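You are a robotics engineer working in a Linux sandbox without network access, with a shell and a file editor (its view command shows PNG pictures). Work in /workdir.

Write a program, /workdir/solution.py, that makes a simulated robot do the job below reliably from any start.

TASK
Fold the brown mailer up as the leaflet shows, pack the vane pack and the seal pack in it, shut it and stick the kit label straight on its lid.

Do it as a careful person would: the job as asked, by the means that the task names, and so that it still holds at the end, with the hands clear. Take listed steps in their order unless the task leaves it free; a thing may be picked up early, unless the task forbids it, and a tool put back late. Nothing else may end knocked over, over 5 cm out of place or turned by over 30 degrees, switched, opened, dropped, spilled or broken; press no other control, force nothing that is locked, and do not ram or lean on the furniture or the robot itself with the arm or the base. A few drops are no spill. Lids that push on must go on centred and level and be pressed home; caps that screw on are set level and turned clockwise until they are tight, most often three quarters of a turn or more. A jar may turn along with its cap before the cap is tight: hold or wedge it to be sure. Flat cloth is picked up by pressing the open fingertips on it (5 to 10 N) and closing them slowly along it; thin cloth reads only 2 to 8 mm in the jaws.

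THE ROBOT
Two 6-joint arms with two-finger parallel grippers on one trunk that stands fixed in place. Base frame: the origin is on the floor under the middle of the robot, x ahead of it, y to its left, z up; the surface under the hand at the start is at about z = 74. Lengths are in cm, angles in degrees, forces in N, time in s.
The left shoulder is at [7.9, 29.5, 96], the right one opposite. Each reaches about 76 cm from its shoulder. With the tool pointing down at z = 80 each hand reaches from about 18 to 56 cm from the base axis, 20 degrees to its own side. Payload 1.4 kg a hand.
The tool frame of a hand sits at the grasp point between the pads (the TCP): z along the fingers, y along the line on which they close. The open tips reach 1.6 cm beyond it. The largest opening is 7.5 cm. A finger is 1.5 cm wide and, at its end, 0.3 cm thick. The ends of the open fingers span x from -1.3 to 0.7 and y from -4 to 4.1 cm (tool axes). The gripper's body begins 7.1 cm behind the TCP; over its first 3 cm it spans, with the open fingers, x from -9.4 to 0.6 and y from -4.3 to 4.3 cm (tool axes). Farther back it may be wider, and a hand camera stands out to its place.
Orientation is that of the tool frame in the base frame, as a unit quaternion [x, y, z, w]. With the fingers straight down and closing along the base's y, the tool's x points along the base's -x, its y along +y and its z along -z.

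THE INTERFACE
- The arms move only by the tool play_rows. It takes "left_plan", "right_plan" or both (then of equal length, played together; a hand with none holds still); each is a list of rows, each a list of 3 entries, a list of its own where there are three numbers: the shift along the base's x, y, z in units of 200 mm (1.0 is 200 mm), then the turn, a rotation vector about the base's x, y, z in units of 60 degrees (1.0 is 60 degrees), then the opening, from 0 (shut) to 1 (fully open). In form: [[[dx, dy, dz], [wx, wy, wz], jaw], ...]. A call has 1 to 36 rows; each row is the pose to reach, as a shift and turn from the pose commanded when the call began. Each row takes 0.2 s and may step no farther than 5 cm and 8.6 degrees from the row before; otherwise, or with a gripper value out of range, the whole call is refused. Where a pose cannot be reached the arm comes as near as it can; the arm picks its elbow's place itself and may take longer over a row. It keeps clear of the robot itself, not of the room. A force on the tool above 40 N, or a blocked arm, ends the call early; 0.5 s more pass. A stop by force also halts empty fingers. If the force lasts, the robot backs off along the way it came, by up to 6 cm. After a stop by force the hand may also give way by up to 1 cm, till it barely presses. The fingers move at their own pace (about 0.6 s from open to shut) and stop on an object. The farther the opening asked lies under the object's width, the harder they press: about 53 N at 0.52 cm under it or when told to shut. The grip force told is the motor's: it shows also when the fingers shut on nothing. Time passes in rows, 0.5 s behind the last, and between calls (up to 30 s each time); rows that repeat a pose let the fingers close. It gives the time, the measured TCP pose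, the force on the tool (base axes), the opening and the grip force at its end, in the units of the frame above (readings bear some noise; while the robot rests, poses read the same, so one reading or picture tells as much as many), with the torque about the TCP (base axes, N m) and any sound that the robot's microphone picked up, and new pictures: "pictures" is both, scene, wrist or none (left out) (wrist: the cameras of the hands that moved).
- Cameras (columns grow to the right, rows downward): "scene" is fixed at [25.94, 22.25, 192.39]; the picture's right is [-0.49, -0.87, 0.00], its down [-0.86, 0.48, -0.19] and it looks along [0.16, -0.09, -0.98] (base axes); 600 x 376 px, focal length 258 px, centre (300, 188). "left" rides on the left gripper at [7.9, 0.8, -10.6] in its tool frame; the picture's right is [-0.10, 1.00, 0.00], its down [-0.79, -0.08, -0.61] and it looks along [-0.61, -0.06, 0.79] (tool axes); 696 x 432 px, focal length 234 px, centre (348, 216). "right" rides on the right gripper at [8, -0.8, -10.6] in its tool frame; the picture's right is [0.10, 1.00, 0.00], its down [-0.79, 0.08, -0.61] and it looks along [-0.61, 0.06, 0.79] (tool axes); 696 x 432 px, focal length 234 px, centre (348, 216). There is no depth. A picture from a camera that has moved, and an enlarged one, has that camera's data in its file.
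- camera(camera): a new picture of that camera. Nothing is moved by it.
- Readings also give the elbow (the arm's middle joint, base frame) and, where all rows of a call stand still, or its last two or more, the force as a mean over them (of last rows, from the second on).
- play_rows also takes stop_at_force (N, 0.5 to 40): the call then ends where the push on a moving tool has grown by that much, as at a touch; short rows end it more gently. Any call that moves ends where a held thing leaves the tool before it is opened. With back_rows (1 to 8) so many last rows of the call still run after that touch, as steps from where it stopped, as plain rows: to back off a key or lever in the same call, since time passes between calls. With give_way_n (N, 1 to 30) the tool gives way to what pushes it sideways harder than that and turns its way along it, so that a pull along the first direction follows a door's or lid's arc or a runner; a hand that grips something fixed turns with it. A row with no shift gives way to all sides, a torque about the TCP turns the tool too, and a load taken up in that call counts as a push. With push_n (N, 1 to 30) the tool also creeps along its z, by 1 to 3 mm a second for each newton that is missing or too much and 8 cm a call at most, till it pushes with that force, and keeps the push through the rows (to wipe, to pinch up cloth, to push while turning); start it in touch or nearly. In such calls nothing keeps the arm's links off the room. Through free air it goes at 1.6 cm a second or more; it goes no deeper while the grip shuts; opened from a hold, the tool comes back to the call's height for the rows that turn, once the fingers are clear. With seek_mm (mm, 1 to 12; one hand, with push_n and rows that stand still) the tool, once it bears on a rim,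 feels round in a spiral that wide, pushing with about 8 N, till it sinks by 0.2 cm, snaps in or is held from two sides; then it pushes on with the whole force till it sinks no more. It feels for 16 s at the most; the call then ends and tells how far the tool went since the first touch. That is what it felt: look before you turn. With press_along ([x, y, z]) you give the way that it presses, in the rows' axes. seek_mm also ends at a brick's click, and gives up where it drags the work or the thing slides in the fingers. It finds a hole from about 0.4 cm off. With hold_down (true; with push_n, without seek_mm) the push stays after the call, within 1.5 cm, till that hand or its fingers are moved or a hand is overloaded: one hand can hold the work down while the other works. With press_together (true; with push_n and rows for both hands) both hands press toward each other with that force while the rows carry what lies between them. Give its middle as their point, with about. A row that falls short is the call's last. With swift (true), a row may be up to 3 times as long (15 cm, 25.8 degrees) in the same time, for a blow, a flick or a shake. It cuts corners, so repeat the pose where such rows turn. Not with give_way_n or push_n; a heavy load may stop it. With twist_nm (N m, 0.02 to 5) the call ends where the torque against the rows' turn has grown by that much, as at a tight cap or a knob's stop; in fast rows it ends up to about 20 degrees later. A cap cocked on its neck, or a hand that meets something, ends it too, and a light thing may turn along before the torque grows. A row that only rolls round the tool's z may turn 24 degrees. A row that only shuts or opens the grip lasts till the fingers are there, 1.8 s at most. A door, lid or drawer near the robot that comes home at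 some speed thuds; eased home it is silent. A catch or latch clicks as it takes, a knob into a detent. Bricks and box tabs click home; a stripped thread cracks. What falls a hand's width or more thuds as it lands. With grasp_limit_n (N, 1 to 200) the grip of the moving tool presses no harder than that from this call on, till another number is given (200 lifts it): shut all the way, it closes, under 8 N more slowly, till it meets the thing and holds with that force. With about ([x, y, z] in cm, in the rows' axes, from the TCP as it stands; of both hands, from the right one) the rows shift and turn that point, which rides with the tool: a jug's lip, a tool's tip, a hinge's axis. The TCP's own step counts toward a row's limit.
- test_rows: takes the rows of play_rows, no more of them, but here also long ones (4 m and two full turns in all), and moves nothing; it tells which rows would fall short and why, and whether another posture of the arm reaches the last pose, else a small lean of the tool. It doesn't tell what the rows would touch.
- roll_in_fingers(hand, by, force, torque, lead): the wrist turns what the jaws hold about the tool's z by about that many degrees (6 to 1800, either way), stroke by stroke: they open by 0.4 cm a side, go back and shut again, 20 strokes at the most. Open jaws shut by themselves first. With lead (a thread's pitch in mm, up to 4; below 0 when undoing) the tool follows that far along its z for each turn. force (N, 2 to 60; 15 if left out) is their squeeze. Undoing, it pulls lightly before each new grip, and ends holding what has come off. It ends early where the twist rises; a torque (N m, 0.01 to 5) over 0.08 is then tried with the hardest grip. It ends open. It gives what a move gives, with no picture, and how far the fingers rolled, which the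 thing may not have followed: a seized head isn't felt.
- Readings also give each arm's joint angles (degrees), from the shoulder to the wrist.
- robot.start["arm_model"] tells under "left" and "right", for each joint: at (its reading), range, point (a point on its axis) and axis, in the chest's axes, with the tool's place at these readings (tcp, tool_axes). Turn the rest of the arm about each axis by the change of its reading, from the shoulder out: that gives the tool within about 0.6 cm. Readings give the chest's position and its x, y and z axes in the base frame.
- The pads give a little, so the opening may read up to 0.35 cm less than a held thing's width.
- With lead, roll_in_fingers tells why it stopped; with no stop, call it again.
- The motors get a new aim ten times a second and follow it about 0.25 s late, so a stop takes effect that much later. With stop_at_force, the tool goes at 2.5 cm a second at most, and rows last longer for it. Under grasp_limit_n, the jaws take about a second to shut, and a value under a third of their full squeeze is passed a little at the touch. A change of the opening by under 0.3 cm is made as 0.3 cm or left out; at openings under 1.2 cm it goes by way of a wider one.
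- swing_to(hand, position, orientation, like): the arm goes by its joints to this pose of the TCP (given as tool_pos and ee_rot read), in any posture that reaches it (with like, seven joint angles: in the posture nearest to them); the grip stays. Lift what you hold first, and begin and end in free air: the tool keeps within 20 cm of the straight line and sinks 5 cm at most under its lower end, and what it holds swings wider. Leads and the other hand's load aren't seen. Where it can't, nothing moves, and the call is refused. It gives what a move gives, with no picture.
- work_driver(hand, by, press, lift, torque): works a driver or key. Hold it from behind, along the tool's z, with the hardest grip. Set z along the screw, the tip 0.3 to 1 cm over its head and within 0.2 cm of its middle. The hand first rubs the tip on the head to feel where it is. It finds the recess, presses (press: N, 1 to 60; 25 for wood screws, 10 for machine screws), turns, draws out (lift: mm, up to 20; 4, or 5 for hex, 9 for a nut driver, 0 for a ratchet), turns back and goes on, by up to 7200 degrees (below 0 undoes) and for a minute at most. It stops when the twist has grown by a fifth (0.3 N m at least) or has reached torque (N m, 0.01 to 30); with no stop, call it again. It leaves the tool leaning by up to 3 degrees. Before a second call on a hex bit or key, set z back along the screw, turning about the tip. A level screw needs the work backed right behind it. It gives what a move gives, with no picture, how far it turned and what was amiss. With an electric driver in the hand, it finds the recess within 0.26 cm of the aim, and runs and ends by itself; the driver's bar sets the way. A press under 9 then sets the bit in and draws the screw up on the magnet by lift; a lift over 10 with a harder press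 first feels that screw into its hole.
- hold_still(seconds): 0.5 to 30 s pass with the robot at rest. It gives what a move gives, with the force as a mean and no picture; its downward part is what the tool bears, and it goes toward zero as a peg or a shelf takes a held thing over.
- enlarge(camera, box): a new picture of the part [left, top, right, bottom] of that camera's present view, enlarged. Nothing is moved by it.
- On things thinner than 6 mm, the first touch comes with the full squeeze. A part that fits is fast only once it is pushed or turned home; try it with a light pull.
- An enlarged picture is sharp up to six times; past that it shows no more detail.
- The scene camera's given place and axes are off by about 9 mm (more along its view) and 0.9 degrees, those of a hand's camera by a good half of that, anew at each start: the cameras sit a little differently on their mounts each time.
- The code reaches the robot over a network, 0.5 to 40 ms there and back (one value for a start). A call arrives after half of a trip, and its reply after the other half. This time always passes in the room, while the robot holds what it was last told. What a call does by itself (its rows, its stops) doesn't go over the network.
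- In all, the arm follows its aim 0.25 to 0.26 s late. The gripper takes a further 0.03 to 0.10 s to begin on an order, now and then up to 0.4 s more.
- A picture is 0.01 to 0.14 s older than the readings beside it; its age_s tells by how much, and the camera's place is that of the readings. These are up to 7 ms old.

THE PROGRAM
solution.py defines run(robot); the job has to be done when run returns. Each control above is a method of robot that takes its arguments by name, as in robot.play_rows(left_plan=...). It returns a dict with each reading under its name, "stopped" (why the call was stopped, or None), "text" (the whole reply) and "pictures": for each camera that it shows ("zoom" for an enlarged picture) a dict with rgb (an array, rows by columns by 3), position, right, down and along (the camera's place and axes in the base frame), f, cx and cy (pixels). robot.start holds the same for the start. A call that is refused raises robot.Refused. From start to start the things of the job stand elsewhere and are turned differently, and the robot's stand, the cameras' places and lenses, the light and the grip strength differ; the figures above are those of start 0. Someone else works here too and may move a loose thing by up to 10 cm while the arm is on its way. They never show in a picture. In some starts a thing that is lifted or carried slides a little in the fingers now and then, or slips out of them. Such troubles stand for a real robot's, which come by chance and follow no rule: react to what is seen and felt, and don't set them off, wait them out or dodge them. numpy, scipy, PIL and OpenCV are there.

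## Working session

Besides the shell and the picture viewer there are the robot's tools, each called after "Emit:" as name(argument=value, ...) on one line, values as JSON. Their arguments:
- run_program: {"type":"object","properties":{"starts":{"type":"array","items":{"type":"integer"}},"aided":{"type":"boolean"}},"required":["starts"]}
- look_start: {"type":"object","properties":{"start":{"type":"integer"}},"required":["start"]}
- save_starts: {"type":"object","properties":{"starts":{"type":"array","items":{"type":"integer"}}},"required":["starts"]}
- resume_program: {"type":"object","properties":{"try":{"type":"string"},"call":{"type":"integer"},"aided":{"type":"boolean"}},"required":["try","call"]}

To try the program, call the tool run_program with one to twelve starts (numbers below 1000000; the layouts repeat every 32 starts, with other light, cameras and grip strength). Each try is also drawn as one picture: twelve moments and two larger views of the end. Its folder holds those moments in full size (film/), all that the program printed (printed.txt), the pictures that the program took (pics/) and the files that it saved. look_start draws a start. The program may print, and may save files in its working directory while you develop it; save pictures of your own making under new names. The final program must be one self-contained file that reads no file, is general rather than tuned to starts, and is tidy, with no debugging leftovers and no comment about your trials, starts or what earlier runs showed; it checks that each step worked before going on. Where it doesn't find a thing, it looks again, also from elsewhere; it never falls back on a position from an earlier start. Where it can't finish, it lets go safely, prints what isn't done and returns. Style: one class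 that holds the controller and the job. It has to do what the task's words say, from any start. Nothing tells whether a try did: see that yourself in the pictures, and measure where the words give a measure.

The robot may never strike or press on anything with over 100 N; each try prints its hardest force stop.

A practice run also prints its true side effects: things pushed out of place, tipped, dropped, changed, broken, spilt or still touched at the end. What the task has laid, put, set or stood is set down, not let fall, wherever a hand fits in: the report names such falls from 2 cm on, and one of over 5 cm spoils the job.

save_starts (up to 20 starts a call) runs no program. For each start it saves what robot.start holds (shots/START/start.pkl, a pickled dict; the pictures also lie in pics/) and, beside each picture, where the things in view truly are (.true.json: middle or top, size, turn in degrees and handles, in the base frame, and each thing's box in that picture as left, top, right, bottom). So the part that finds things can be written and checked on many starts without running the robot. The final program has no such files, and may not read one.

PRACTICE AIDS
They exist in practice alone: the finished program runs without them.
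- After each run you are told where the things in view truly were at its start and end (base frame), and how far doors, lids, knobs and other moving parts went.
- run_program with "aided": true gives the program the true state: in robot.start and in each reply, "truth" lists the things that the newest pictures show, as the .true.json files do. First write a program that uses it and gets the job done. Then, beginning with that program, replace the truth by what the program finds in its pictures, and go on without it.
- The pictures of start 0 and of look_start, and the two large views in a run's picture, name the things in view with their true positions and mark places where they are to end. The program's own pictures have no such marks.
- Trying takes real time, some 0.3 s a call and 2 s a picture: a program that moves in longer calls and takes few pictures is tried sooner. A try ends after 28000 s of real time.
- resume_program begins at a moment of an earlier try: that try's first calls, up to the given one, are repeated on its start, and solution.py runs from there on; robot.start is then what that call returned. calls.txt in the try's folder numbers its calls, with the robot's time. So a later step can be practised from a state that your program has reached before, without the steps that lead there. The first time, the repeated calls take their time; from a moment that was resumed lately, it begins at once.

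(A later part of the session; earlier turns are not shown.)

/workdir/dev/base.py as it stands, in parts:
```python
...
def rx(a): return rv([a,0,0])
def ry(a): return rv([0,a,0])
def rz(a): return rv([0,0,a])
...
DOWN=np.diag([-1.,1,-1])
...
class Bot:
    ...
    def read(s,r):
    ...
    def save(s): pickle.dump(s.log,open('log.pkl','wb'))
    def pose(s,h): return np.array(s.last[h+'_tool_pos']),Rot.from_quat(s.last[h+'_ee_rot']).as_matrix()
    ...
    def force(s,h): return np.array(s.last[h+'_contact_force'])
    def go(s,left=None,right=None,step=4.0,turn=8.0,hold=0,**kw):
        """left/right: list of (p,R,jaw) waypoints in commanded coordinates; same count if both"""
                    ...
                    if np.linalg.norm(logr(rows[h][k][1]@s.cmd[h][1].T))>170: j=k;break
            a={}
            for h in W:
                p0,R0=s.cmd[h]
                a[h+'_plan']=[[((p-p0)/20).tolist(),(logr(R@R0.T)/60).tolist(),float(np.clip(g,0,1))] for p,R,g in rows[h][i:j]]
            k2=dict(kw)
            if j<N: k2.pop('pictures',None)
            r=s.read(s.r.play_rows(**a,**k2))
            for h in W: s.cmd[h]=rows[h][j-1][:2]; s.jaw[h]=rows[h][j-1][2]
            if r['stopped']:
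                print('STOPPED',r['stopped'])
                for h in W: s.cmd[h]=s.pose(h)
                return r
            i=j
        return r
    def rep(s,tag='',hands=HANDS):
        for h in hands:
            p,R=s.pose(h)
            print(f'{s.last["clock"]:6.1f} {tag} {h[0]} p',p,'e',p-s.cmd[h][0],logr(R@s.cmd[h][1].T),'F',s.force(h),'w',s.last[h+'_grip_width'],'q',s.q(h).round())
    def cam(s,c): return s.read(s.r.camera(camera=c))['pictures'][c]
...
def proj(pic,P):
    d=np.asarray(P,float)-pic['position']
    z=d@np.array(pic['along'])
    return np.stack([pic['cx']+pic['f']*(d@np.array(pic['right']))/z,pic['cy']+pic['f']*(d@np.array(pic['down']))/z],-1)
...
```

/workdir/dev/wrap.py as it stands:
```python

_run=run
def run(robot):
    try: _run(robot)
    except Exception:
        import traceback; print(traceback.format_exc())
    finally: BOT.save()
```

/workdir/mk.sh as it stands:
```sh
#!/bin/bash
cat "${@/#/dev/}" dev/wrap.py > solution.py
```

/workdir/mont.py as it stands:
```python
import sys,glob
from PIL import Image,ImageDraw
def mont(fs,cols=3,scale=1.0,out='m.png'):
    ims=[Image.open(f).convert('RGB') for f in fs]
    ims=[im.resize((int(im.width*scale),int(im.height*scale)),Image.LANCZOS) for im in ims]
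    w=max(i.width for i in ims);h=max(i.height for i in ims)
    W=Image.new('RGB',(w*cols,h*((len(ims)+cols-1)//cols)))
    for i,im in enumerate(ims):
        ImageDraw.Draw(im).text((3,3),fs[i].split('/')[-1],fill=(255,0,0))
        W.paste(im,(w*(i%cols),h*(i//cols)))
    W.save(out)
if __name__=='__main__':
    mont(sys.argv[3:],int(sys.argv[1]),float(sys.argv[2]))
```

Emit:
run_program(starts=[9], aided=true)

```text
start 9: the program ran to its end; ended at 55 s after 51 calls; force stops 0; side effects: sk box is still touched; sk box back is still touched; picture: runs/015_start9/film.png
truly, at the start (base frame, cm): brown mailer middle [45.4, 6.8, 74.1], turned -4.0 degrees; vane pack middle [38.3, 47.9, 74.9], turned -159.0 degrees; brown mailer inside top [45.5, 7.2, 74.3], turned -4.0 degrees; seal pack middle [53.5, 42.7, 74.8], turned 60.0 degrees; kit label middle [63.0, -16.5, 81.5], turned -86.0 degrees; brown mailer left front ear middle [32.5, -1.5, 74.1], turned to -0.0 degrees (shut 90.0, open 0.0); brown mailer left wall top middle [28.8, 8.1, 74.1], turned to 0.0 degrees (shut 90.0, open 0.0); brown mailer left inner wall middle [25.3, 8.3, 74.1], turned to -0.0 degrees (shut 90.0, open 0.0); brown mailer left outer wall middle [32.4, 7.8, 74.1], turned to -0.0 degrees (shut 90.0, open 0.0); brown mailer front wall middle [44.7, -2.5, 74.1], turned to 0.0 degrees (shut 90.0, open 0.0); brown mailer left back ear middle [33.9, 17.0, 74.1], turned to 0.0 degrees (shut 90.0, open 0.0); brown mailer back wall middle [46.1, 16.2, 74.1], turned to -0.0 degrees (shut 90.0, open 0.0); brown mailer left lid wing middle [35.7, 26.3, 74.1], turned to 0.0 degrees (shut 90.0, open 0.0); brown mailer right front ear middle [57.0, -3.3, 74.1],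 turned to -0.0 degrees (shut 90.0, open 0.0); brown mailer right outer wall middle [58.5, 5.9, 74.1], turned to 0.0 degrees (shut 90.0, open 0.0); brown mailer tuck flap middle [47.5, 34.3, 74.1], turned to -0.0 degrees (shut 90.0, open 0.0)
truly, at the end (base frame, cm): brown mailer middle [45.6, 6.5, 74.2], turned -4.0 degrees; vane pack middle [38.3, 47.9, 74.9], turned -159.0 degrees; brown mailer inside top [45.6, 6.9, 74.3], turned -4.0 degrees; seal pack middle [53.5, 42.7, 74.8], turned 60.0 degrees; kit label middle [63.0, -16.5, 81.5], turned -86.0 degrees; brown mailer back wall middle [46.3, 15.9, 74.1], turned to 0.0 degrees (shut 90.0, open 0.0); brown mailer front wall middle [44.9, -2.8, 74.2], turned to -0.0 degrees (shut 90.0, open 0.0); brown mailer left front ear middle [32.7, -1.8, 74.2], turned to 0.0 degrees (shut 90.0, open 0.0); brown mailer left back ear middle [34.0, 16.7, 74.2], turned to 0.0 degrees (shut 90.0, open 0.0); brown mailer lid middle [46.9, 25.1, 74.2], turned to -0.0 degrees (shut 90.0, open 0.0); brown mailer right back ear middle [58.5, 14.9, 74.2], turned to 0.0 degrees (shut 90.0, open 0.0); brown mailer left outer wall middle [32.5, 7.5, 74.2], turned to 0.2 degrees (shut 90.0, open 0.0); brown mailer right outer wall middle [58.6, 5.6, 74.2], turned to 0.2 degrees (shut 90.0, open 0.0); brown mailer left lid wing middle [35.9, 26.0, 74.2], turned to 0.0 degrees (shut 90.0, open 0.0); brown mailer right lid wing middle [58.0, 24.4, 74.2], turned to -0.0 degrees (shut 90.0, open 0.0); brown mailer left wall top middle [28.9, 7.8, 74.2], turned to -0.0 degrees (shut 90.0, open 0.0)
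truly, parts that move: brown mailer left front ear turns from 90 (shut) to 0 (open) degrees: -0 at the start, -0 to -0 on the way, 0 at the end; brown mailer left wall top turns from 90 (shut) to 0 (open) degrees: 0 at the start, 0 to 0 on the way, -0 at the end; brown mailer left inner wall turns from 90 (shut) to 0 (open) degrees: -0 at the start, -0 to -0 on the way, -0 at the end; brown mailer left outer wall turns from 90 (shut) to 0 (open) degrees: -0 at the start, -0 to 0.3 on the way, 0.2 at the end; brown mailer front wall turns from 90 (shut) to 0 (open) degrees: 0 at the start, 0 to 1.5 on the way, -0 at the end; brown mailer left back ear turns from 90 (shut) to 0 (open) degrees: 0 at the start, 0 to 0 on the way, 0 at the end; brown mailer back wall turns from 90 (shut) to 0 (open) degrees: -0 at the start, -0 to 2.7 on the way, 0 at the end; brown mailer left lid wing turns from 90 (shut) to 0 (open) degrees: 0 at the start, 0 to 0 on the way, 0 at the end
```

```bash
cd /workdir && R=$(ls -d runs/* | tail -1); cat $R/out.txt; python3 mont.py 6 0.35 $(ls $R/pics/*zoom.png)
```

```text
  11.9 0 3 z0=0.02 r p [38.96 -6.03 75.73] e [-0.19 -2.19  0.36] [-3.92  1.14  0.37] F [-1.1 -6.   2.7] w 0.0 q [33. 53. 80. 48. 90. 32.]
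  13.2 1.4 r p [38.97 -6.04 76.1 ] e [-0.18 -2.2  -0.92] [-4.15  1.14  0.26] F [ 1.5 -4.6 -1.6] w 0.0 q [33. 52. 80. 49. 90. 33.]
  fw 0.5 [45.5, 6.7, 74.2] 1
  14.2 2.0 r p [39.   -5.99 76.64] e [-0.15 -2.15 -0.98] [-4.15  1.14  0.26] F [-1.  -3.2 -1.2] w 0.0 q [33. 52. 80. 50. 90. 33.]
  fw 1.3 [45.5, 6.7, 74.4] 2
  fw 1.1 [45.5, 6.7, 74.2] 0
  fw -0.0 [45.5, 6.7, 74.2] 0
  22.3 0 -5 z0=0.15 r p [39.08 -5.93 75.89] e [-0.07 -2.31  0.4 ] [-4.18  0.93  0.19] F [-1.1 -5.9  2.2] w 0.0 q [35. 57. 72. 57. 97. 36.]
  23.6 1.4 r p [39.08 -5.92 76.45] e [-0.07 -2.3  -0.69] [-4.29  0.93  0.19] F [ 2.6 -4.2 -1.6] w 0.0 q [35. 57. 71. 58. 97. 35.]
  fw 0.9 [45.5, 6.7, 74.3] 1
  24.6 2.0 r p [39.13 -5.9  77.01] e [-0.02 -2.28 -0.73] [-4.4   1.16  0.29] F [ 0.  -3.5 -1.4] w 0.0 q [35. 56. 70. 60. 97. 35.]
  fw 1.5 [45.5, 6.7, 74.4] 3
  fw 1.1 [45.5, 6.6, 74.2] 0
  fw -0.0 [45.5, 6.6, 74.2] 0
  34.4 -65 0 z0=-0.27 r p [38.79 -6.28 75.49] e [-0.07 -2.07  0.41] [-3.42  0.82 -0.57] F [-1.7 -6.2  3.3] w 0.0 q [31. 45. 96. 42. 92. 96.]
  35.7 1.4 r p [38.67 -6.28 75.7 ] e [-0.19 -2.07 -1.03] [-4.09  0.84 -0.66] F [ 1.3 -3.7 -1.2] w 0.0 q [31. 45. 95. 43. 93. 97.]
  fw 0.1 [45.6, 6.6, 74.2] 0
  36.6 2.0 r p [38.2  -5.17 76.63] e [-0.66 -0.96 -0.7 ] [-2.32  1.48  0.07] F [ 0.1  0.  -0.9] w 0.0 q [32. 44. 95. 44. 91. 97.]
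  fw 0.8 [45.6, 6.6, 74.2] 0
  fw 0.8 [45.6, 6.6, 74.2] 0
  fw -0.0 [45.6, 6.6, 74.2] 0
  44.8 -65 -7 z0=-0.15 r p [38.72 -6.2  75.62] e [-0.14 -2.19  0.38] [-3.59  0.86 -0.61] F [-6.2 -9.2  3.5] w 0.0 q [33. 48. 89. 50. 98. 99.]
  46.1 1.4 r p [38.15 -5.19 76.13] e [-0.71 -1.18 -0.76] [-2.58  1.62  0.07] F [ 0.5  0.2 -1.3] w 0.0 q [ 34.  47.  89.  51.  97. 100.]
  fw -0.0 [45.6, 6.6, 74.2] 0
  47.1 2.0 r p [38.71 -4.56 77.07] e [-0.15 -0.55 -0.42] [-1.21  0.35  0.12] F [ 1.3  0.6 -0.9] w 0.0 q [ 34.  46.  88.  50.  97. 100.]
  fw -0.0 [45.6, 6.6, 74.2] 0
  fw -0.0 [45.6, 6.6, 74.2] 0
  52.2 -65 -14 z0=-0.01 r p [38.76 -6.07 75.83] e [-0.1  -2.26  0.43] [-4.06  0.94 -0.47] F [-2.8 -8.2  0.3] w 0.0 q [ 36.  51.  82.  58. 104. 103.]
  53.6 1.4 r p [38.34 -4.71 76.53] e [-0.52 -0.9  -0.52] [-2.16  1.2   0.26] F [ 0.1  0.1 -1.6] w 0.0 q [ 37.  51.  81.  59. 102. 103.]
  fw -0.0 [45.6, 6.6, 74.2] 0
  54.5 2.0 r p [38.73 -4.34 77.17] e [-0.13 -0.53 -0.48] [-1.25  0.47  0.16] F [-2.4 -2.4 -1.2] w 0.0 q [ 37.  50.  81.  59. 102. 103.]
  fw -0.0 [45.6, 6.5, 74.2] 0
  fw -0.0 [45.6, 6.5, 74.2] 0
```

View /workdir/m.png

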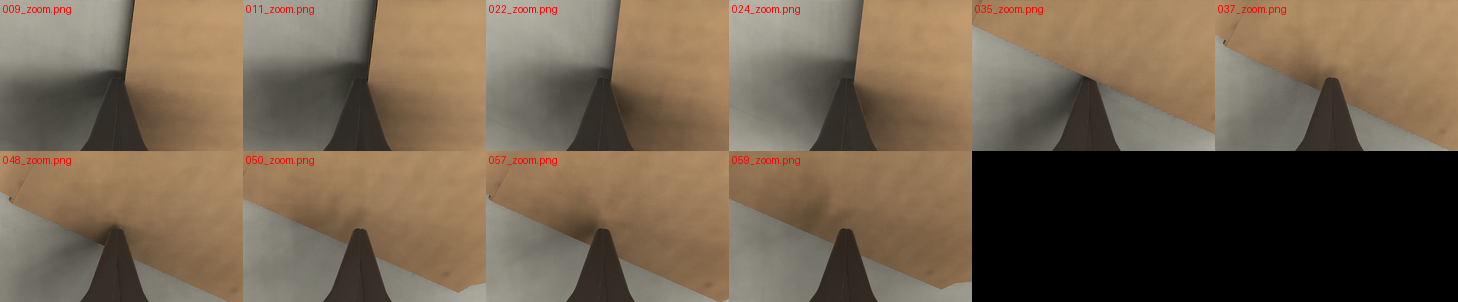

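```bash
cd /workdir && cat > dev/e4.py <<'E'
def run(robot):
    b=Bot(robot)
    m=b.truth['brown mailer']; c=np.array(m['centre']); c[2]=74; B=rz(m['yaw'])
    W=lambda x,y,z: c+B@[x,y,z]
    def T(p,R,y=0,x=0): return p-R@[x,y,1.6]
    RL=rx(-30)@DOWN
    b.go(left=(T(W(0,3,2),RL),RL,0))
    b.go(left=(T(W(0,3,-3),RL),RL,0),step=0.5)
    fw=lambda:print('  fw',b.truth['front wall']['now'] if 'front wall' in b.seen else None,b.truth['left front ear']['now'],b.truth['brown mailer']['centre'],b.truth['brown mailer']['tilt'])
    RR=rx(2)@rz(-4)@DOWN
    P=lambda y,z:(T(W(-6,y,z),RR,0,0),RR,0)
    A=lambda r,a:P(-6.15-r*np.cos(np.radians(a)),0.15+r*np.sin(np.radians(a)))
    b.go(right=P(-14,2))
    b.go(right=P(-14,-0.8),step=.5)
    z0=(b.pose('right')[0]-P(-14,0)[0])[2]
    b.go(right=P(-11,z0-.25),step=0.5)
    b.rep(f'z0={z0:.2f}',['right'])
    for a in (20,35,50,65):
        b.go(right=[A(5,a)],step=0.4,pictures='wrist');b.rep(f'{a}',['right']); fw()
    if b.truth['front wall']['now']<5: return
    b.go(right=[A(9,20)],step=1,pictures='wrist');b.rep('rel',['right']); fw()
    RR=rx(20)@rz(-4)@DOWN
    for a in (75,100,125,150):
        b.go(right=[A(6,10),A(4.5,15)]+[A(4.5,t) for t in np.arange(25,a+1,12.5)],step=1,pictures='wrist');b.rep(f'{a}',['right']); fw()
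        b.go(right=[A(4.5,t) for t in np.arange(a,24,-12.5)]+[A(7,10)],step=1,pictures='wrist'); fw()
        b.read(robot.hold_still(seconds=10)); b.cam('right'); fw()
E
./mk.sh base.py e4.py
```

```text
(no output)
```

Emit:
run_program(starts=[9], aided=true)

```text
start 9: the program ran to its end; ended at 17 s after 9 calls; force stops 0; side effects: sk box is still touched; picture: runs/016_start9/film.png
truly, at the start (base frame, cm): brown mailer middle [45.4, 6.8, 74.1], turned -4.0 degrees; vane pack middle [38.3, 47.9, 74.9], turned -159.0 degrees; brown mailer inside top [45.5, 7.2, 74.3], turned -4.0 degrees; seal pack middle [53.5, 42.7, 74.8], turned 60.0 degrees; kit label middle [63.0, -16.5, 81.5], turned -86.0 degrees; brown mailer left front ear middle [32.5, -1.5, 74.1], turned to -0.0 degrees (shut 90.0, open 0.0); brown mailer left wall top middle [28.8, 8.1, 74.1], turned to 0.0 degrees (shut 90.0, open 0.0); brown mailer left inner wall middle [25.3, 8.3, 74.1], turned to -0.0 degrees (shut 90.0, open 0.0); brown mailer left outer wall middle [32.4, 7.8, 74.1], turned to -0.0 degrees (shut 90.0, open 0.0); brown mailer front wall middle [44.7, -2.5, 74.1], turned to 0.0 degrees (shut 90.0, open 0.0); brown mailer left back ear middle [33.9, 17.0, 74.1], turned to 0.0 degrees (shut 90.0, open 0.0); brown mailer back wall middle [46.1, 16.2, 74.1], turned to -0.0 degrees (shut 90.0, open 0.0); brown mailer left lid wing middle [35.7, 26.3, 74.1], turned to 0.0 degrees (shut 90.0, open 0.0); brown mailer right front ear middle [57.0, -3.3, 74.1], turned to -0.0 degrees (shut 90.0, open 0.0); brown mailer right outer wall middle [58.5, 5.9, 74.1], turned to 0.0 degrees (shut 90.0, open 0.0); brown mailer tuck flap middle [47.5, 34.3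, 74.1], turned to -0.0 degrees (shut 90.0, open 0.0)
truly, at the end (base frame, cm): brown mailer middle [45.6, 6.6, 74.1], turned -6.0 degrees; vane pack middle [38.3, 47.9, 74.9], turned -159.0 degrees; brown mailer inside top [45.7, 7.0, 74.3], turned -6.0 degrees; seal pack middle [53.5, 42.7, 74.8], turned 60.0 degrees; kit label middle [63.0, -16.5, 81.5], turned -86.0 degrees; brown mailer back wall middle [46.6, 16.0, 74.2], turned to 0.0 degrees (shut 90.0, open 0.0); brown mailer front wall middle [44.6, -2.7, 74.1], turned to -0.0 degrees (shut 90.0, open 0.0); brown mailer left front ear middle [32.5, -1.3, 74.1], turned to -0.0 degrees (shut 90.0, open 0.0); brown mailer left outer wall middle [32.6, 8.0, 74.2], turned to 0.2 degrees (shut 90.0, open 0.0); brown mailer right back ear middle [58.8, 14.5, 74.2], turned to 0.0 degrees (shut 90.0, open 0.0); brown mailer left back ear middle [34.4, 17.2, 74.2], turned to 0.0 degrees (shut 90.0, open 0.0); brown mailer right outer wall middle [58.6, 5.2, 74.2], turned to 0.2 degrees (shut 90.0, open 0.0); brown mailer lid middle [47.6, 25.2, 74.2], turned to -0.0 degrees (shut 90.0, open 0.0); brown mailer left wall top middle [29.0, 8.4, 74.2], turned to -0.0 degrees (shut 90.0, open 0.0); brown mailer right wall top middle [62.2, 4.8, 74.2], turned to -0.0 degrees (shut 90.0, open 0.0); brown mailer left inner wall middle [25.5, 8.8, 74.2], turned to -0.0 degrees (shut 90.0, open 0.0)
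truly, parts that move: brown mailer left front ear turns from 90 (shut) to 0 (open) degrees: -0 at the start, -0 to -0 on the way, -0 at the end; brown mailer left wall top turns from 90 (shut) to 0 (open) degrees: 0 at the start, 0 to 0 on the way, -0 at the end; brown mailer left inner wall turns from 90 (shut) to 0 (open) degrees: -0 at the start, -0 to -0 on the way, -0 at the end; brown mailer left outer wall turns from 90 (shut) to 0 (open) degrees: -0 at the start, -0 to 0.2 on the way, 0.2 at the end; brown mailer front wall turns from 90 (shut) to 0 (open) degrees: 0 at the start, 0 to 8.8 on the way, -0 at the end; brown mailer left back ear turns from 90 (shut) to 0 (open) degrees: 0 at the start, 0 to 0 on the way, 0 at the end; brown mailer back wall turns from 90 (shut) to 0 (open) degrees: -0 at the start, -0 to 1.6 on the way, 0 at the end; brown mailer left lid wing turns from 90 (shut) to 0 (open) degrees: 0 at the start, 0 to 0 on the way, 0 at the end
```

```bash
cd /workdir && R=$(ls -d runs/* | tail -1); cat $R/out.txt; python3 mont.py 5 0.45 $(ls $R/pics/*right.png)
```

```text
  11.5 z0=0.00 r p [38.4  -6.22 75.74] e [-0.25 -2.41  0.39] [-4.25  1.11  0.01] F [-1.7 -6.1  3.4] w 0.0 q [33. 52. 82. 48. 91. 37.]
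  13.2 20 r p [38.24 -5.97 76.31] e [-0.42 -2.31 -1.15] [-4.93  1.36  0.13] F [ 6.2 -1.4 -4.1] w 0.0 q [34. 52. 81. 50. 92. 38.]
  fw 4.0 0.0 [45.6, 6.5, 74.1] 0
  14.5 35 r p [38.13 -5.78 77.41] e [-0.57 -2.72 -1.21] [-5.6   1.96  0.25] F [ 4.9  0.3 -4.9] w 0.0 q [34. 51. 79. 53. 92. 38.]
  fw 8.8 0.0 [45.6, 6.6, 74.3] 2
  15.9 50 r p [38.04 -4.45 78.48] e [-0.72 -2.27 -1.1 ] [-4.67  2.27  0.26] F [-1.7 -3.6 -1.9] w 0.0 q [35. 52. 76. 56. 91. 39.]
  fw -0.0 -0.0 [45.6, 6.6, 74.1] 0
  17.2 65 r p [39.12 -1.34 80.04] e [ 0.28 -0.26 -0.24] [-0.87 -0.61 -0.02] F [ 5.7  1.8 -0.6] w 0.0 q [37. 52. 71. 56. 89. 41.]
  fw -0.0 -0.0 [45.6, 6.6, 74.1] 0
```

View /workdir/m.png

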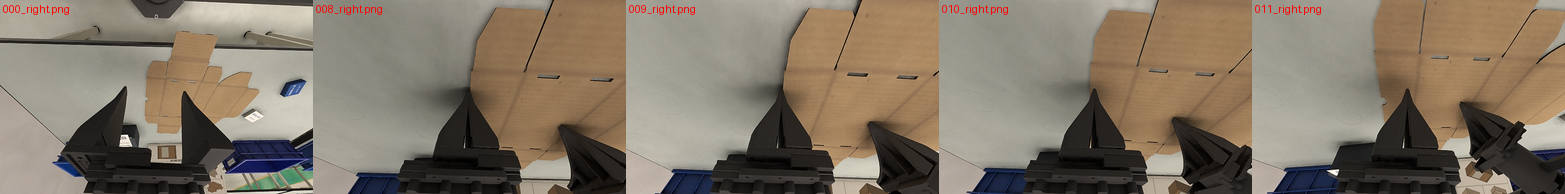

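```bash
cd /workdir && R=$(ls -d runs/* | tail -1); ls $R/film; python3 -c "
from PIL import Image
import glob
fs=sorted(glob.glob('$R/film/*'))[-4:]
W=Image.new('RGB',(1600,400))
for i,f in enumerate(fs): W.paste(Image.open(f).crop((220,100,420,300)).resize((400,400),Image.LANCZOS),(400*i,0))
W.save('m.png')"
```

```text
00_0s.png
01_0s.png
02_6s.png
03_6s.png
04_6s.png
05_11s.png
06_11s.png
07_17s.png
08_17s.png
09_17s.png
10_17s.png
11_17s.png
```

View /workdir/m.png

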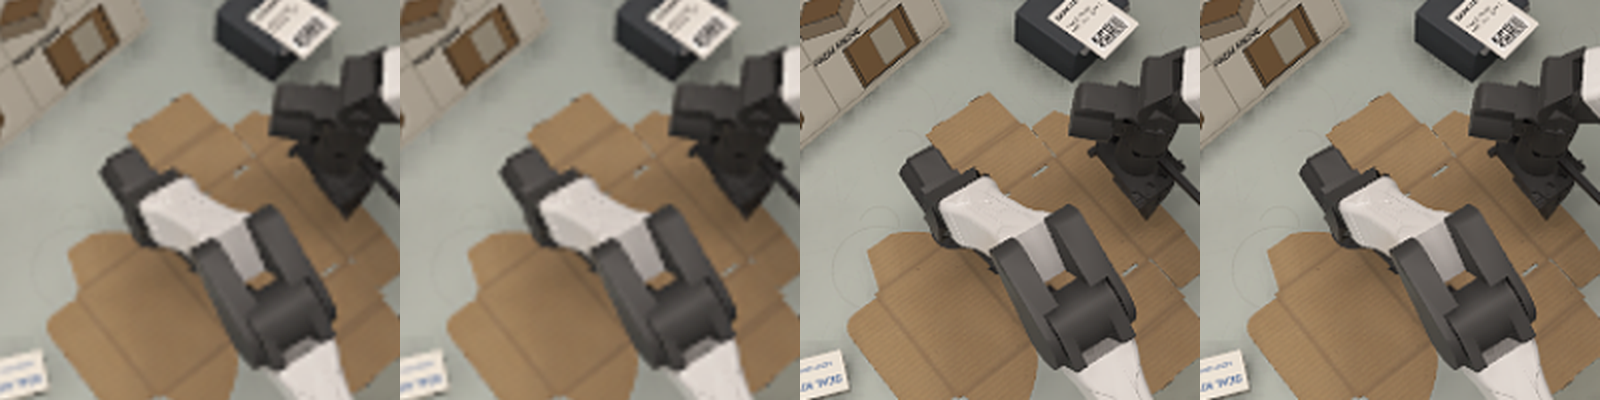

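```bash
cd /workdir && cat > dev/e4.py <<'E'
def run(robot):
    b=Bot(robot)
    m=b.truth['brown mailer']; c=np.array(m['centre']); c[2]=74; B=rz(m['yaw'])
    W=lambda x,y,z: c+B@[x,y,z]
    def T(p,R,y=0,x=0): return p-R@[x,y,1.6]
    RL=rx(-30)@DOWN
    b.go(left=(T(W(-3,0,2),RL),RL,0))
    b.go(left=(T(W(-3,0,-4),RL),RL,0),step=0.5)
    fw=lambda:print('  fw',b.truth['front wall']['now'] if 'front wall' in b.seen else None,b.truth['left front ear']['now'],b.truth['brown mailer']['centre'],b.truth['brown mailer']['tilt'],b.force('left'))
    def P(y,z,t=2): 
        R=rx(t)@rz(-4)@DOWN
        return (T(W(-4,y,z),R,0,0),R,0)
    A=lambda r,a,t=2:P(-6.15-r*np.cos(np.radians(a)),0.15+r*np.sin(np.radians(a)),t)
    b.go(right=P(-14,2))
    b.go(right=P(-14,-0.8),step=.5)
    z0=(b.pose('right')[0]-P(-14,0)[0])[2]
    b.go(right=[P(-12,z0-.25),P(-9.5,z0-.25,6)],step=0.5)
    b.rep(f'z0={z0:.2f}',['right'])
    for y,z,t in ((-9.5,2.5,10),(-9,3.5,18),(-8.5,4.5,25),(-7.5,5,30)):
        b.go(right=P(y,z,t),step=1,pictures='wrist');b.rep(f'{y} {z}',['right']); fw()
    if b.truth['front wall']['now']<5: return
    b.go(right=[A(9,30,30)],step=1,pictures='wrist');b.rep('rel',['right']); fw()
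    for a in (75,100,125,150):
        b.go(right=[A(7,5,30),A(4.5,15,30)]+[A(4.5,t,30) for t in np.arange(25,a+1,12.5)],step=1,pictures='wrist');b.rep(f'{a}',['right']); fw()
        b.go(right=[A(4.5,t,30) for t in np.arange(a,24,-12.5)]+[A(7,10,30)],step=1,pictures='wrist'); fw()
        b.read(robot.hold_still(seconds=10)); b.cam('right'); fw()
E
./mk.sh base.py e4.py
```

```text
(no output)
```

Emit:
run_program(starts=[9], aided=true)

```text
start 9: the program ran to its end; ended at 16 s after 9 calls; force stops 0; side effects: sk box is still touched; picture: runs/017_start9/film.png
truly, at the start (base frame, cm): brown mailer middle [45.4, 6.8, 74.1], turned -4.0 degrees; vane pack middle [38.3, 47.9, 74.9], turned -159.0 degrees; brown mailer inside top [45.5, 7.2, 74.3], turned -4.0 degrees; seal pack middle [53.5, 42.7, 74.8], turned 60.0 degrees; kit label middle [63.0, -16.5, 81.5], turned -86.0 degrees; brown mailer left front ear middle [32.5, -1.5, 74.1], turned to -0.0 degrees (shut 90.0, open 0.0); brown mailer left wall top middle [28.8, 8.1, 74.1], turned to 0.0 degrees (shut 90.0, open 0.0); brown mailer left inner wall middle [25.3, 8.3, 74.1], turned to -0.0 degrees (shut 90.0, open 0.0); brown mailer left outer wall middle [32.4, 7.8, 74.1], turned to -0.0 degrees (shut 90.0, open 0.0); brown mailer front wall middle [44.7, -2.5, 74.1], turned to 0.0 degrees (shut 90.0, open 0.0); brown mailer left back ear middle [33.9, 17.0, 74.1], turned to 0.0 degrees (shut 90.0, open 0.0); brown mailer back wall middle [46.1, 16.2, 74.1], turned to -0.0 degrees (shut 90.0, open 0.0); brown mailer left lid wing middle [35.7, 26.3, 74.1], turned to 0.0 degrees (shut 90.0, open 0.0); brown mailer right front ear middle [57.0, -3.3, 74.1], turned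 to -0.0 degrees (shut 90.0, open 0.0); brown mailer right outer wall middle [58.5, 5.9, 74.1], turned to 0.0 degrees (shut 90.0, open 0.0); brown mailer tuck flap middle [47.5, 34.3, 74.1], turned to -0.0 degrees (shut 90.0, open 0.0)
truly, at the end (base frame, cm): brown mailer middle [45.8, 6.1, 74.1], turned -4.0 degrees; vane pack middle [38.3, 47.9, 74.9], turned -159.0 degrees; brown mailer inside top [45.9, 6.5, 74.3], turned -4.0 degrees; seal pack middle [53.5, 42.7, 74.8], turned 60.0 degrees; kit label middle [63.0, -16.5, 81.5], turned -86.0 degrees; brown mailer front wall middle [45.2, -3.3, 74.1], turned to 0.0 degrees (shut 90.0, open 0.0); brown mailer back wall middle [46.5, 15.5, 74.1], turned to 0.0 degrees (shut 90.0, open 0.0); brown mailer left front ear middle [33.0, -2.3, 74.2], turned to 0.0 degrees (shut 90.0, open 0.0); brown mailer left outer wall middle [32.8, 7.0, 74.2], turned to 0.0 degrees (shut 90.0, open 0.0); brown mailer left back ear middle [34.2, 16.2, 74.2], turned to 0.0 degrees (shut 90.0, open 0.0); brown mailer left wall top middle [29.2, 7.2, 74.2], turned to -0.0 degrees (shut 90.0, open 0.0); brown mailer right outer wall middle [58.9, 5.2, 74.2], turned to 0.1 degrees (shut 90.0, open 0.0); brown mailer right back ear middle [58.7, 14.5, 74.2], turned to 0.1 degrees (shut 90.0, open 0.0); brown mailer lid middle [47.1, 24.7, 74.1], turned to -0.0 degrees (shut 90.0, open 0.0); brown mailer left inner wall middle [25.7, 7.5, 74.2], turned to -0.0 degrees (shut 90.0, open 0.0); brown mailer right front ear middle [57.4, -4.0, 74.2], turned to 0.0 degrees (shut 90.0, open 0.0)
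truly, parts that move: brown mailer left front ear turns from 90 (shut) to 0 (open) degrees: -0 at the start, -0 to -0 on the way, 0 at the end; brown mailer left wall top turns from 90 (shut) to 0 (open) degrees: 0 at the start, 0 to 0 on the way, -0 at the end; brown mailer left inner wall turns from 90 (shut) to 0 (open) degrees: -0 at the start, -0 to -0 on the way, -0 at the end; brown mailer left outer wall turns from 90 (shut) to 0 (open) degrees: -0 at the start, -0 to 0.1 on the way, 0 at the end; brown mailer front wall turns from 90 (shut) to 0 (open) degrees: 0 at the start, 0 to 0.1 on the way, 0 at the end; brown mailer left back ear turns from 90 (shut) to 0 (open) degrees: 0 at the start, 0 to 0 on the way, 0 at the end; brown mailer back wall turns from 90 (shut) to 0 (open) degrees: -0 at the start, -0 to -0 on the way, 0 at the end; brown mailer left lid wing turns from 90 (shut) to 0 (open) degrees: 0 at the start, 0 to 0 on the way, 0 at the end
```

```bash
cd /workdir && R=$(ls -d runs/* | tail -1); cat $R/out.txt; python3 mont.py 5 0.45 $(ls $R/pics/*right.png)
```

```text
  12.5 z0=0.27 r p [41.01 -2.78 75.94] e [ 0.26 -0.21  0.33] [-0.16 -0.32 -0.03] F [ 6.8  3.3 -1.3] w 0.0 q [33. 55. 75. 46. 85. 37.]
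  13.6 -9.5 2.5 r p [40.71 -2.71 77.58] e [-0.04 -0.03 -0.5 ] [-0.59  0.04 -0.25] F [-1.3 -0.7 -0.5] w 0.0 q [32. 52. 78. 45. 82. 36.]
  fw 0.0 0.0 [45.8, 6.1, 74.1] 0 [-2.8  5.4 15. ]
  14.4 -9 3.5 r p [40.74 -2.44 78.67] e [-0.04 -0.05 -0.35] [-0.49  0.54  0.03] F [2.5 1.7 1.1] w 0.0 q [30. 48. 83. 40. 74. 35.]
  fw 0.0 0.0 [45.8, 6.1, 74.1] 0 [-3.8  5.3 16. ]
  15.2 -8.5 4.5 r p [40.76 -2.13 79.57] e [-0.06 -0.05 -0.38] [-0.61  0.7  -0.18] F [ 3.5  2.1 -0.9] w 0.0 q [28. 46. 87. 35. 68. 34.]
  fw 0.0 0.0 [45.8, 6.1, 74.1] 0 [-2.8  5.4 14.5]
  15.9 -7.5 5 r p [40.74 -1.25 79.93] e [-0.15 -0.05 -0.46] [-0.52  0.47  0.09] F [0.3 0.  0.2] w 0.0 q [27. 46. 90. 31. 64. 35.]
  fw 0.0 0.0 [45.8, 6.1, 74.1] 0 [-2.   6.1 14.5]
```

View /workdir/m.png

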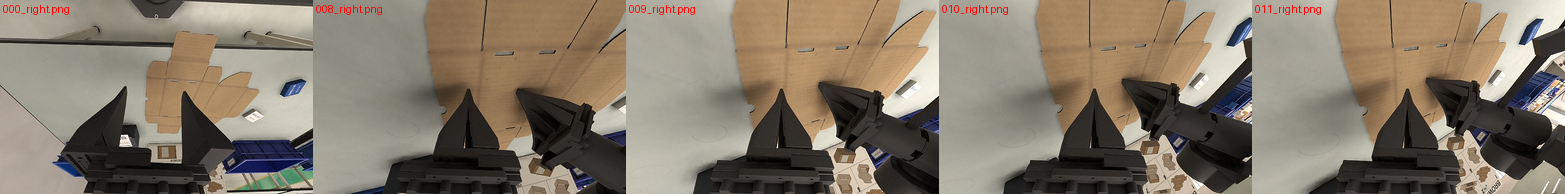

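```bash
cd /workdir && cat > dev/util.py <<'E'
import sys,glob,os; sys.path.insert(0,'/workdir/dev')
from base import *
from PIL import Image
def loadpic(f):
    d=json.load(open(f[:-4]+'.json')); d={k:(np.array(v) if isinstance(v,list) else v) for k,v in d.items()}
    d['rgb']=np.array(Image.open(f).convert('RGB')); return d
def lastrun(k=1): return sorted(glob.glob('/workdir/runs/*'),key=lambda s:int(s.split('/')[-1].split('_')[0]))[-k]
E
cat > dev/t2.py <<'E'
from util import *
from scipy.optimize import least_squares
c=np.array([38.9,-1.4,74.3]);B=rz(-92.6)
S=30
X,Y=np.meshgrid(np.arange(-26,26,1/S),np.arange(33,-15,-1/S))
P=c+np.stack([X,Y,0*X],-1)@B.T
out=np.zeros(X.shape+(3,),np.uint8)
for i in range(2,8):
    p=loadpic(f'runs/003_start5/pics/00{i}_zoom.png')
    uv=(proj(p,P)-0.5).astype(np.float32)
    im=cv2.remap(p['rgb'],uv[...,0],uv[...,1],cv2.INTER_CUBIC)
    ok=(uv[...,0]>2)&(uv[...,0]<597)&(uv[...,1]>2)&(uv[...,1]<373)
    out[ok]=im[ok]
Image.fromarray(out).save('dev/rect0.png')
o=out.astype(float)
m=((o[...,0]-o[...,2])/(o.sum(-1)+1)>0.07).astype(np.uint8)
cs,_=cv2.findContours(m,cv2.RETR_CCOMP,cv2.CHAIN_APPROX_NONE)
cs=sorted(cs,key=cv2.contourArea)[::-1]
for k in cs[:8]:
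    a=cv2.approxPolyDP(k,2.0,True)[:,0]
    print(cv2.contourArea(k)/S/S,[(round(x/S-26,2),round(33-y/S,2)) for x,y in a.tolist()])
E
python3 dev/t2.py
```

```text
1334.2416666666666 [(6.63, 28.33), (5.73, 28.5), (-6.23, 28.4), (-7.03, 28.23), (-7.87, 27.63), (-8.27, 26.97), (-8.4, 26.27), (-8.37, 22.7), (-8.9, 22.5), (-8.93, 21.93), (-14.33, 19.9), (-14.33, 15.9), (-12.53, 13.2), (-11.47, 12.1), (-10.53, 11.43), (-9.8, 11.1), (-9.0, 10.97), (-8.9, 10.87), (-9.43, 10.77), (-9.7, 10.47), (-12.67, 10.27), (-15.2, 8.83), (-15.2, 5.13), (-15.13, 4.8), (-14.77, 4.43), (-14.83, 4.37), (-16.33, 4.3), (-16.4, 3.93), (-16.57, 3.87), (-22.17, 3.63), (-23.23, 3.5), (-23.27, 2.43), (-23.53, 2.2), (-23.53, 0.3), (-23.23, -0.07), (-23.2, -3.97), (-23.47, -4.23), (-23.5, -5.53), (-23.47, -6.23), (-23.2, -6.47), (-23.1, -7.6), (-16.4, -7.83), (-16.2, -8.27), (-14.23, -8.3), (-14.73, -8.43), (-15.07, -8.83), (-15.03, -12.7), (-14.93, -12.87), (-12.47, -14.17), (-9.43, -14.33), (-9.33, -14.53), (-0.9, -14.47), (-0.73, -13.97), (-0.33, -13.53), (0.43, -13.4), (0.77, -13.5), (1.17, -13.9), (1.37, -14.43), (9.27, -14.4), (9.77, -14.37), (9.9, -14.17), (12.97, -13.93), (15.5, -12.47), (15.43, -8.57), (14.87, -8.03), (16.43, -8.0), (16.6, -7.93), (16.67, -7.57), (23.43, -7.2), (23.5, -6.1), (23.77, -5.83), (23.73, -3.83), (23.43, -3.53), (23.4, 0.37), (23.67, 0.63), (23.67, 2.53), (23.37, 2.83), (23.33, 3.9), (16.5, 4.17), (16.4, 4.57), (14.87, 4.63), (15.27, 5.2), (15.2, 9.1), (12.77, 10.43), (9.63, 10.63), (9.37, 10.93), (8.77, 11.0), (10.1, 11.43), (11.43, 12.33), (12.93, 14.1), (14.17, 16.13), (14.13, 20.03), (13.97, 20.2), (8.63, 22.07), (8.6, 22.63), (8.07, 22.8), (8.03, 26.27), (7.87, 27.1), (7.47, 27.73)]
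2.4283333333333332 [(-4.07, 32.6), (0.67, 32.73), (0.73, 32.83), (0.87, 32.73), (6.37, 32.87), (6.57, 33.0), (6.67, 32.87), (6.83, 32.87), (6.83, 33.0), (-4.07, 33.0)]
1.1705555555555556 [(-8.97, -3.87), (-8.83, -3.93), (-8.8, -6.3), (-9.17, -6.4), (-9.3, -6.17), (-9.27, -3.97)]
1.1638888888888888 [(-9.27, 2.57), (-8.9, 2.5), (-8.9, 0.07), (-9.23, 0.07), (-9.33, 0.33)]
1.065 [(9.17, -3.73), (9.5, -3.77), (9.57, -6.0), (9.47, -6.23), (9.2, -6.23), (9.1, -6.13)]
1.0455555555555556 [(9.13, 2.73), (9.33, 2.73), (9.43, 2.6), (9.4, 0.23), (9.13, 0.23), (9.03, 0.33), (9.0, 2.07), (9.03, 2.63)]
0.9327777777777778 [(-18.83, 33.0), (-16.97, 32.33), (-16.07, 33.0)]
0.4583333333333333 [(-9.43, -8.23), (-9.5, -8.33), (-14.1, -8.33), (-13.0, -8.23), (-10.3, -8.27), (-9.8, -8.1)]
```

View /workdir/dev/rect0.png

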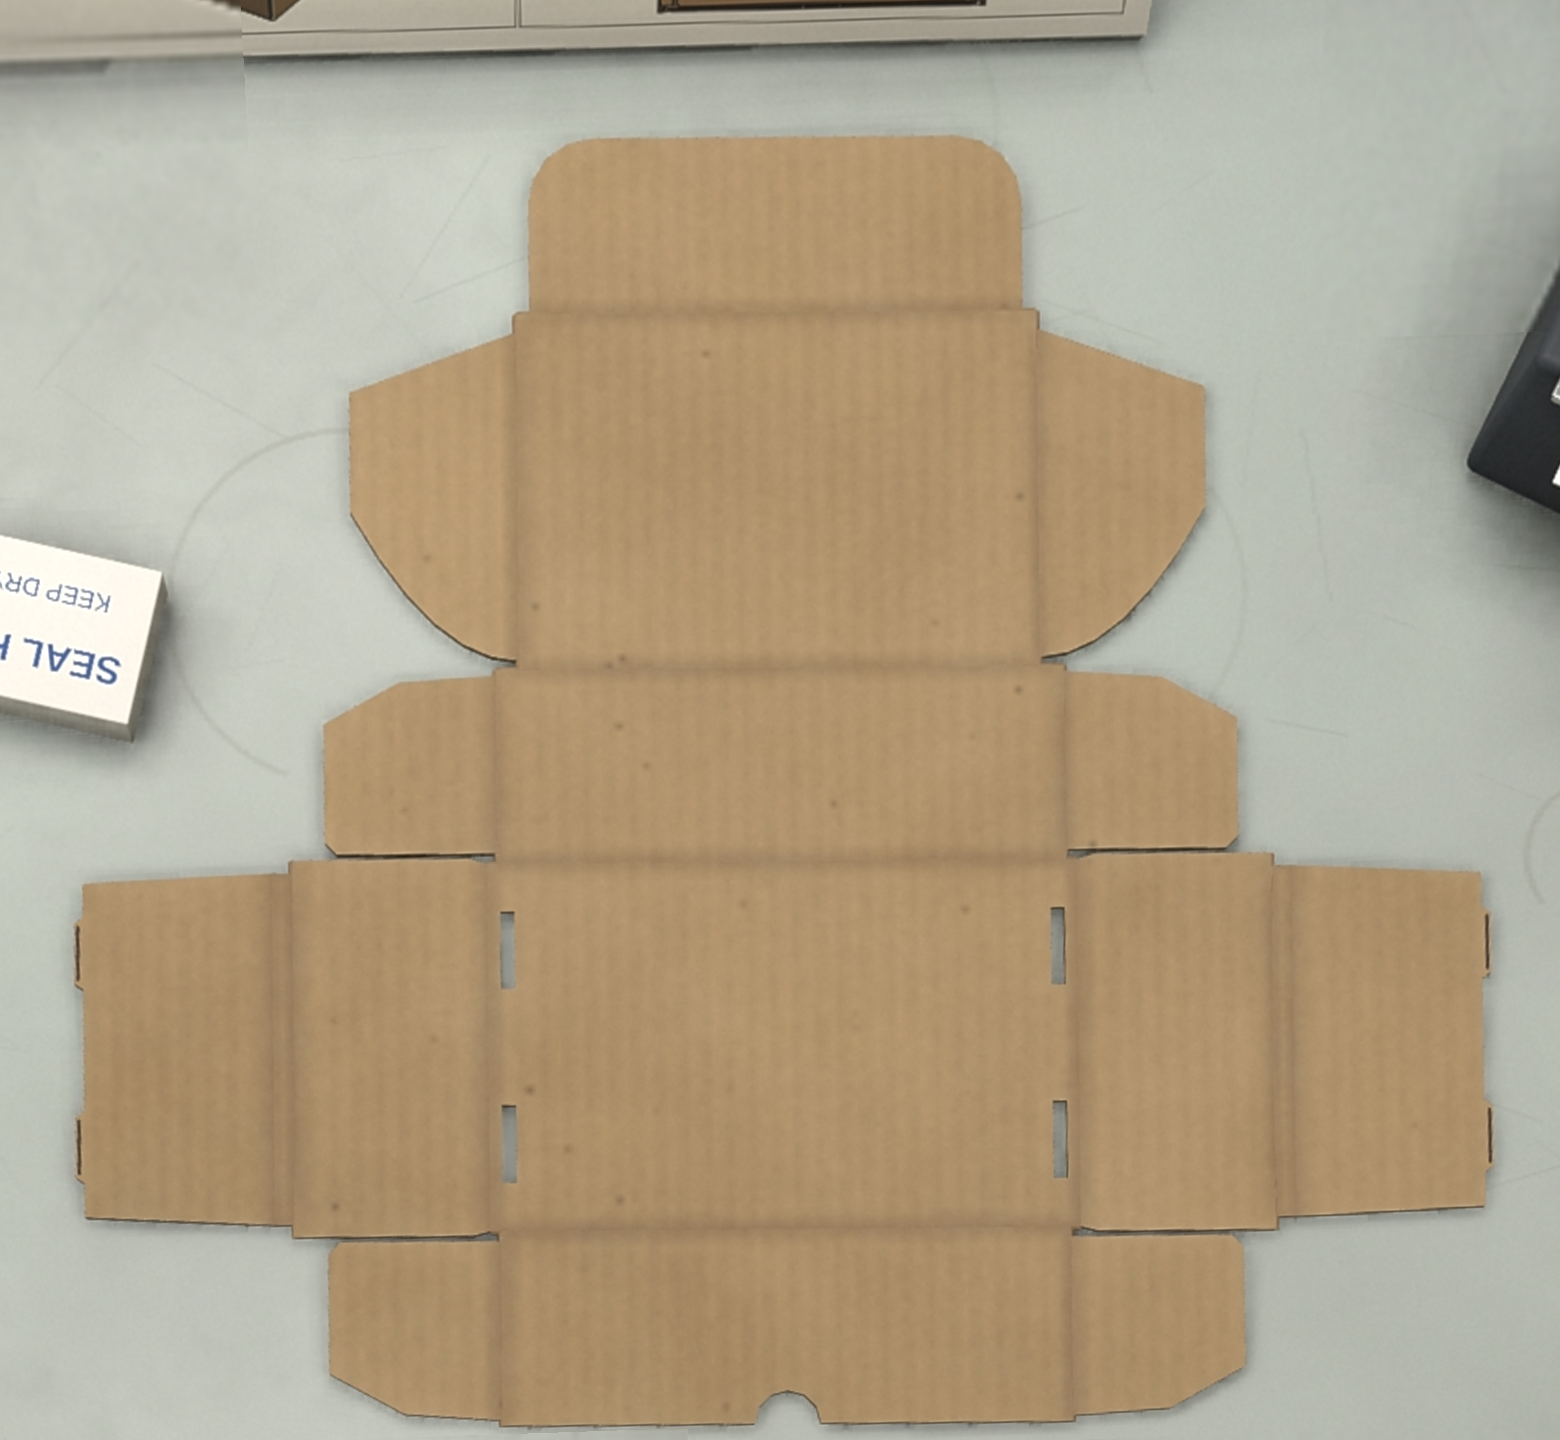

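```bash
cd /workdir && python3 - <<'E'
s=open('dev/base.py').read()
s=s.replace("""            for h in W: s.cmd[h]=rows[h][j-1][:2]; s.jaw[h]=rows[h][j-1][2]
""","""            for h in W: s.cmd[h]=rows[h][j-1][:2]; s.jaw[h]=rows[h][j-1][2]
            s.log[-1]['cmd']=dict(s.cmd)
""")
s=s.replace("if r['stopped']:","if r['stopped'] or 'out of reach' in r['text']:")
open('dev/base.py','w').write(s)
E
cat > dev/e5.py <<'E'
def run(robot):
    b=Bot(robot)
    def T(p,R,y=0,x=0): return np.array(p,float)-R@[x,y,1.6]
    for h,sg,pos in (('left',1,[40,27]),('right',-1,[36,-30])):
        for R in (DOWN,rz(-70*sg)@DOWN,rx(-30*sg)@DOWN):
            P=lambda x,y,z:{h:(T([pos[0]+x,pos[1]+y,74+z],R),R,0)}
            b.go(**P(0,0,2),pictures='wrist')
            b.go(**P(0,0,-1),step=.5,hold=2)
            b.go(**P(0,0,-3),step=1,hold=2,pictures='wrist')
            for d in ((1.5,0),(-1.5,0),(0,1.5),(0,-1.5)):
                b.go(**P(*d,-3),step=1,hold=2)
            b.go(**P(0,0,8))
        b.go(**{h:(np.array([30,42*sg,100.]),DOWN,1)})
    for h,sg in (('left',1),('right',-1)):
        for p,R in (([38,5*sg,88],DOWN),([38,5*sg,80],DOWN),([38,5*sg,80],rz(-60*sg)@DOWN),([38,5*sg,80],rz(-120*sg)@DOWN),([38,5*sg,80],rz(40*sg)@DOWN),([38,5*sg,80],rx(-35*sg)@DOWN),([48,5*sg,80],ry(-25)@DOWN),([30,15*sg,80],DOWN),([34,-5*sg,80],DOWN)):
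            b.go(**{h:(np.array(p,float),R,0)},pictures='wrist')
        b.go(**{h:(np.array([30,42*sg,100.]),DOWN,1)})
E
./mk.sh base.py e5.py
```

```text
(no output)
```

Emit:
run_program(starts=[5], aided=true)

```text
start 5: the program ran to its end; ended at 126 s after 70 calls; force stops 0; side effects: none; picture: runs/018_start5/film.png
truly, at the start (base frame, cm): brown mailer middle [38.9, -1.4, 74.1], turned -93.0 degrees; vane pack middle [37.3, 35.7, 74.9], turned -81.0 degrees; brown mailer inside top [39.3, -1.4, 74.3], turned -93.0 degrees; seal pack middle [53.7, 22.4, 74.8], turned 74.0 degrees; kit label middle [55.7, -31.2, 81.5], turned -119.0 degrees; brown mailer right front ear middle [29.1, -13.2, 74.1], turned to -0.0 degrees (shut 90.0, open 0.0); brown mailer right outer wall middle [38.3, -14.4, 74.1], turned to 0.0 degrees (shut 90.0, open 0.0); brown mailer right wall top middle [38.2, -18.0, 74.1], turned to 0.0 degrees (shut 90.0, open 0.0); brown mailer front wall middle [29.6, -0.9, 74.1], turned to 0.0 degrees (shut 90.0, open 0.0); brown mailer right inner wall middle [38.0, -21.5, 74.1], turned to 0.0 degrees (shut 90.0, open 0.0); brown mailer right back ear middle [47.6, -14.0, 74.1], turned to 0.0 degrees (shut 90.0, open 0.0); brown mailer back wall middle [48.3, -1.8, 74.1], turned to -0.0 degrees (shut 90.0, open 0.0); brown mailer left front ear middle [30.2, 11.3, 74.1], turned to -0.0 degrees (shut 90.0, open 0.0); brown mailer left outer wall middle [39.5, 11.7, 74.1], turned to 0.0 degrees (shut 90.0, open 0.0); brown mailer right lid wing middle [57.1, -13.3, 74.1], turned to 0.0 degrees (shut 90.0, open 0.0); brown mailer lid middle [57.5, -2.2, 74.1], turned to -0.0 degrees (shut 90.0, open 0.0)
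truly, at the end (base frame, cm): brown mailer middle [38.9, -1.4, 74.1], turned -93.0 degrees; vane pack middle [37.3, 35.7, 74.9], turned -81.0 degrees; brown mailer inside top [39.3, -1.4, 74.3], turned -93.0 degrees; seal pack middle [53.7, 22.4, 74.8], turned 74.0 degrees; kit label middle [55.7, -31.2, 81.5], turned -119.0 degrees; brown mailer right inner wall middle [38.0, -21.5, 74.1], turned to 0.0 degrees (shut 90.0, open 0.0); brown mailer left inner wall middle [39.8, 18.8, 74.1], turned to 0.0 degrees (shut 90.0, open 0.0); brown mailer right wall top middle [38.2, -18.0, 74.1], turned to 0.0 degrees (shut 90.0, open 0.0); brown mailer left wall top middle [39.7, 15.3, 74.1], turned to 0.0 degrees (shut 90.0, open 0.0); label feeder middle [58.6, -32.8, 77.7], turned -119.0 degrees; brown mailer right outer wall middle [38.3, -14.4, 74.1], turned to 0.0 degrees (shut 90.0, open 0.0); brown mailer right front ear middle [29.1, -13.2, 74.1], turned to -0.0 degrees (shut 90.0, open 0.0); brown mailer left front ear middle [30.2, 11.3, 74.1], turned to -0.0 degrees (shut 90.0, open 0.0); brown mailer left outer wall middle [39.5, 11.7, 74.1], turned to 0.0 degrees (shut 90.0, open 0.0); brown mailer right back ear middle [47.6, -14.0, 74.1], turned to 0.0 degrees (shut 90.0, open 0.0); brown mailer left back ear middle [48.7, 10.5, 74.1], turned to 0.0 degrees (shut 90.0, open 0.0)
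truly, parts that move: brown mailer right front ear turns from 90 (shut) to 0 (open) degrees: -0 at the start, -0 to -0 on the way, -0 at the end; brown mailer right outer wall turns from 90 (shut) to 0 (open) degrees: 0 at the start, 0 to 0 on the way, 0 at the end; brown mailer right wall top turns from 90 (shut) to 0 (open) degrees: 0 at the start, 0 to 0 on the way, 0 at the end; brown mailer front wall turns from 90 (shut) to 0 (open) degrees: 0 at the start, 0 to 0 on the way, 0 at the end; brown mailer right inner wall turns from 90 (shut) to 0 (open) degrees: 0 at the start, 0 to 0 on the way, 0 at the end; brown mailer right back ear turns from 90 (shut) to 0 (open) degrees: 0 at the start, 0 to 0 on the way, 0 at the end; brown mailer back wall turns from 90 (shut) to 0 (open) degrees: -0 at the start, -0 to -0 on the way, -0 at the end; brown mailer left front ear turns from 90 (shut) to 0 (open) degrees: -0 at the start, -0 to -0 on the way, -0 at the end
```

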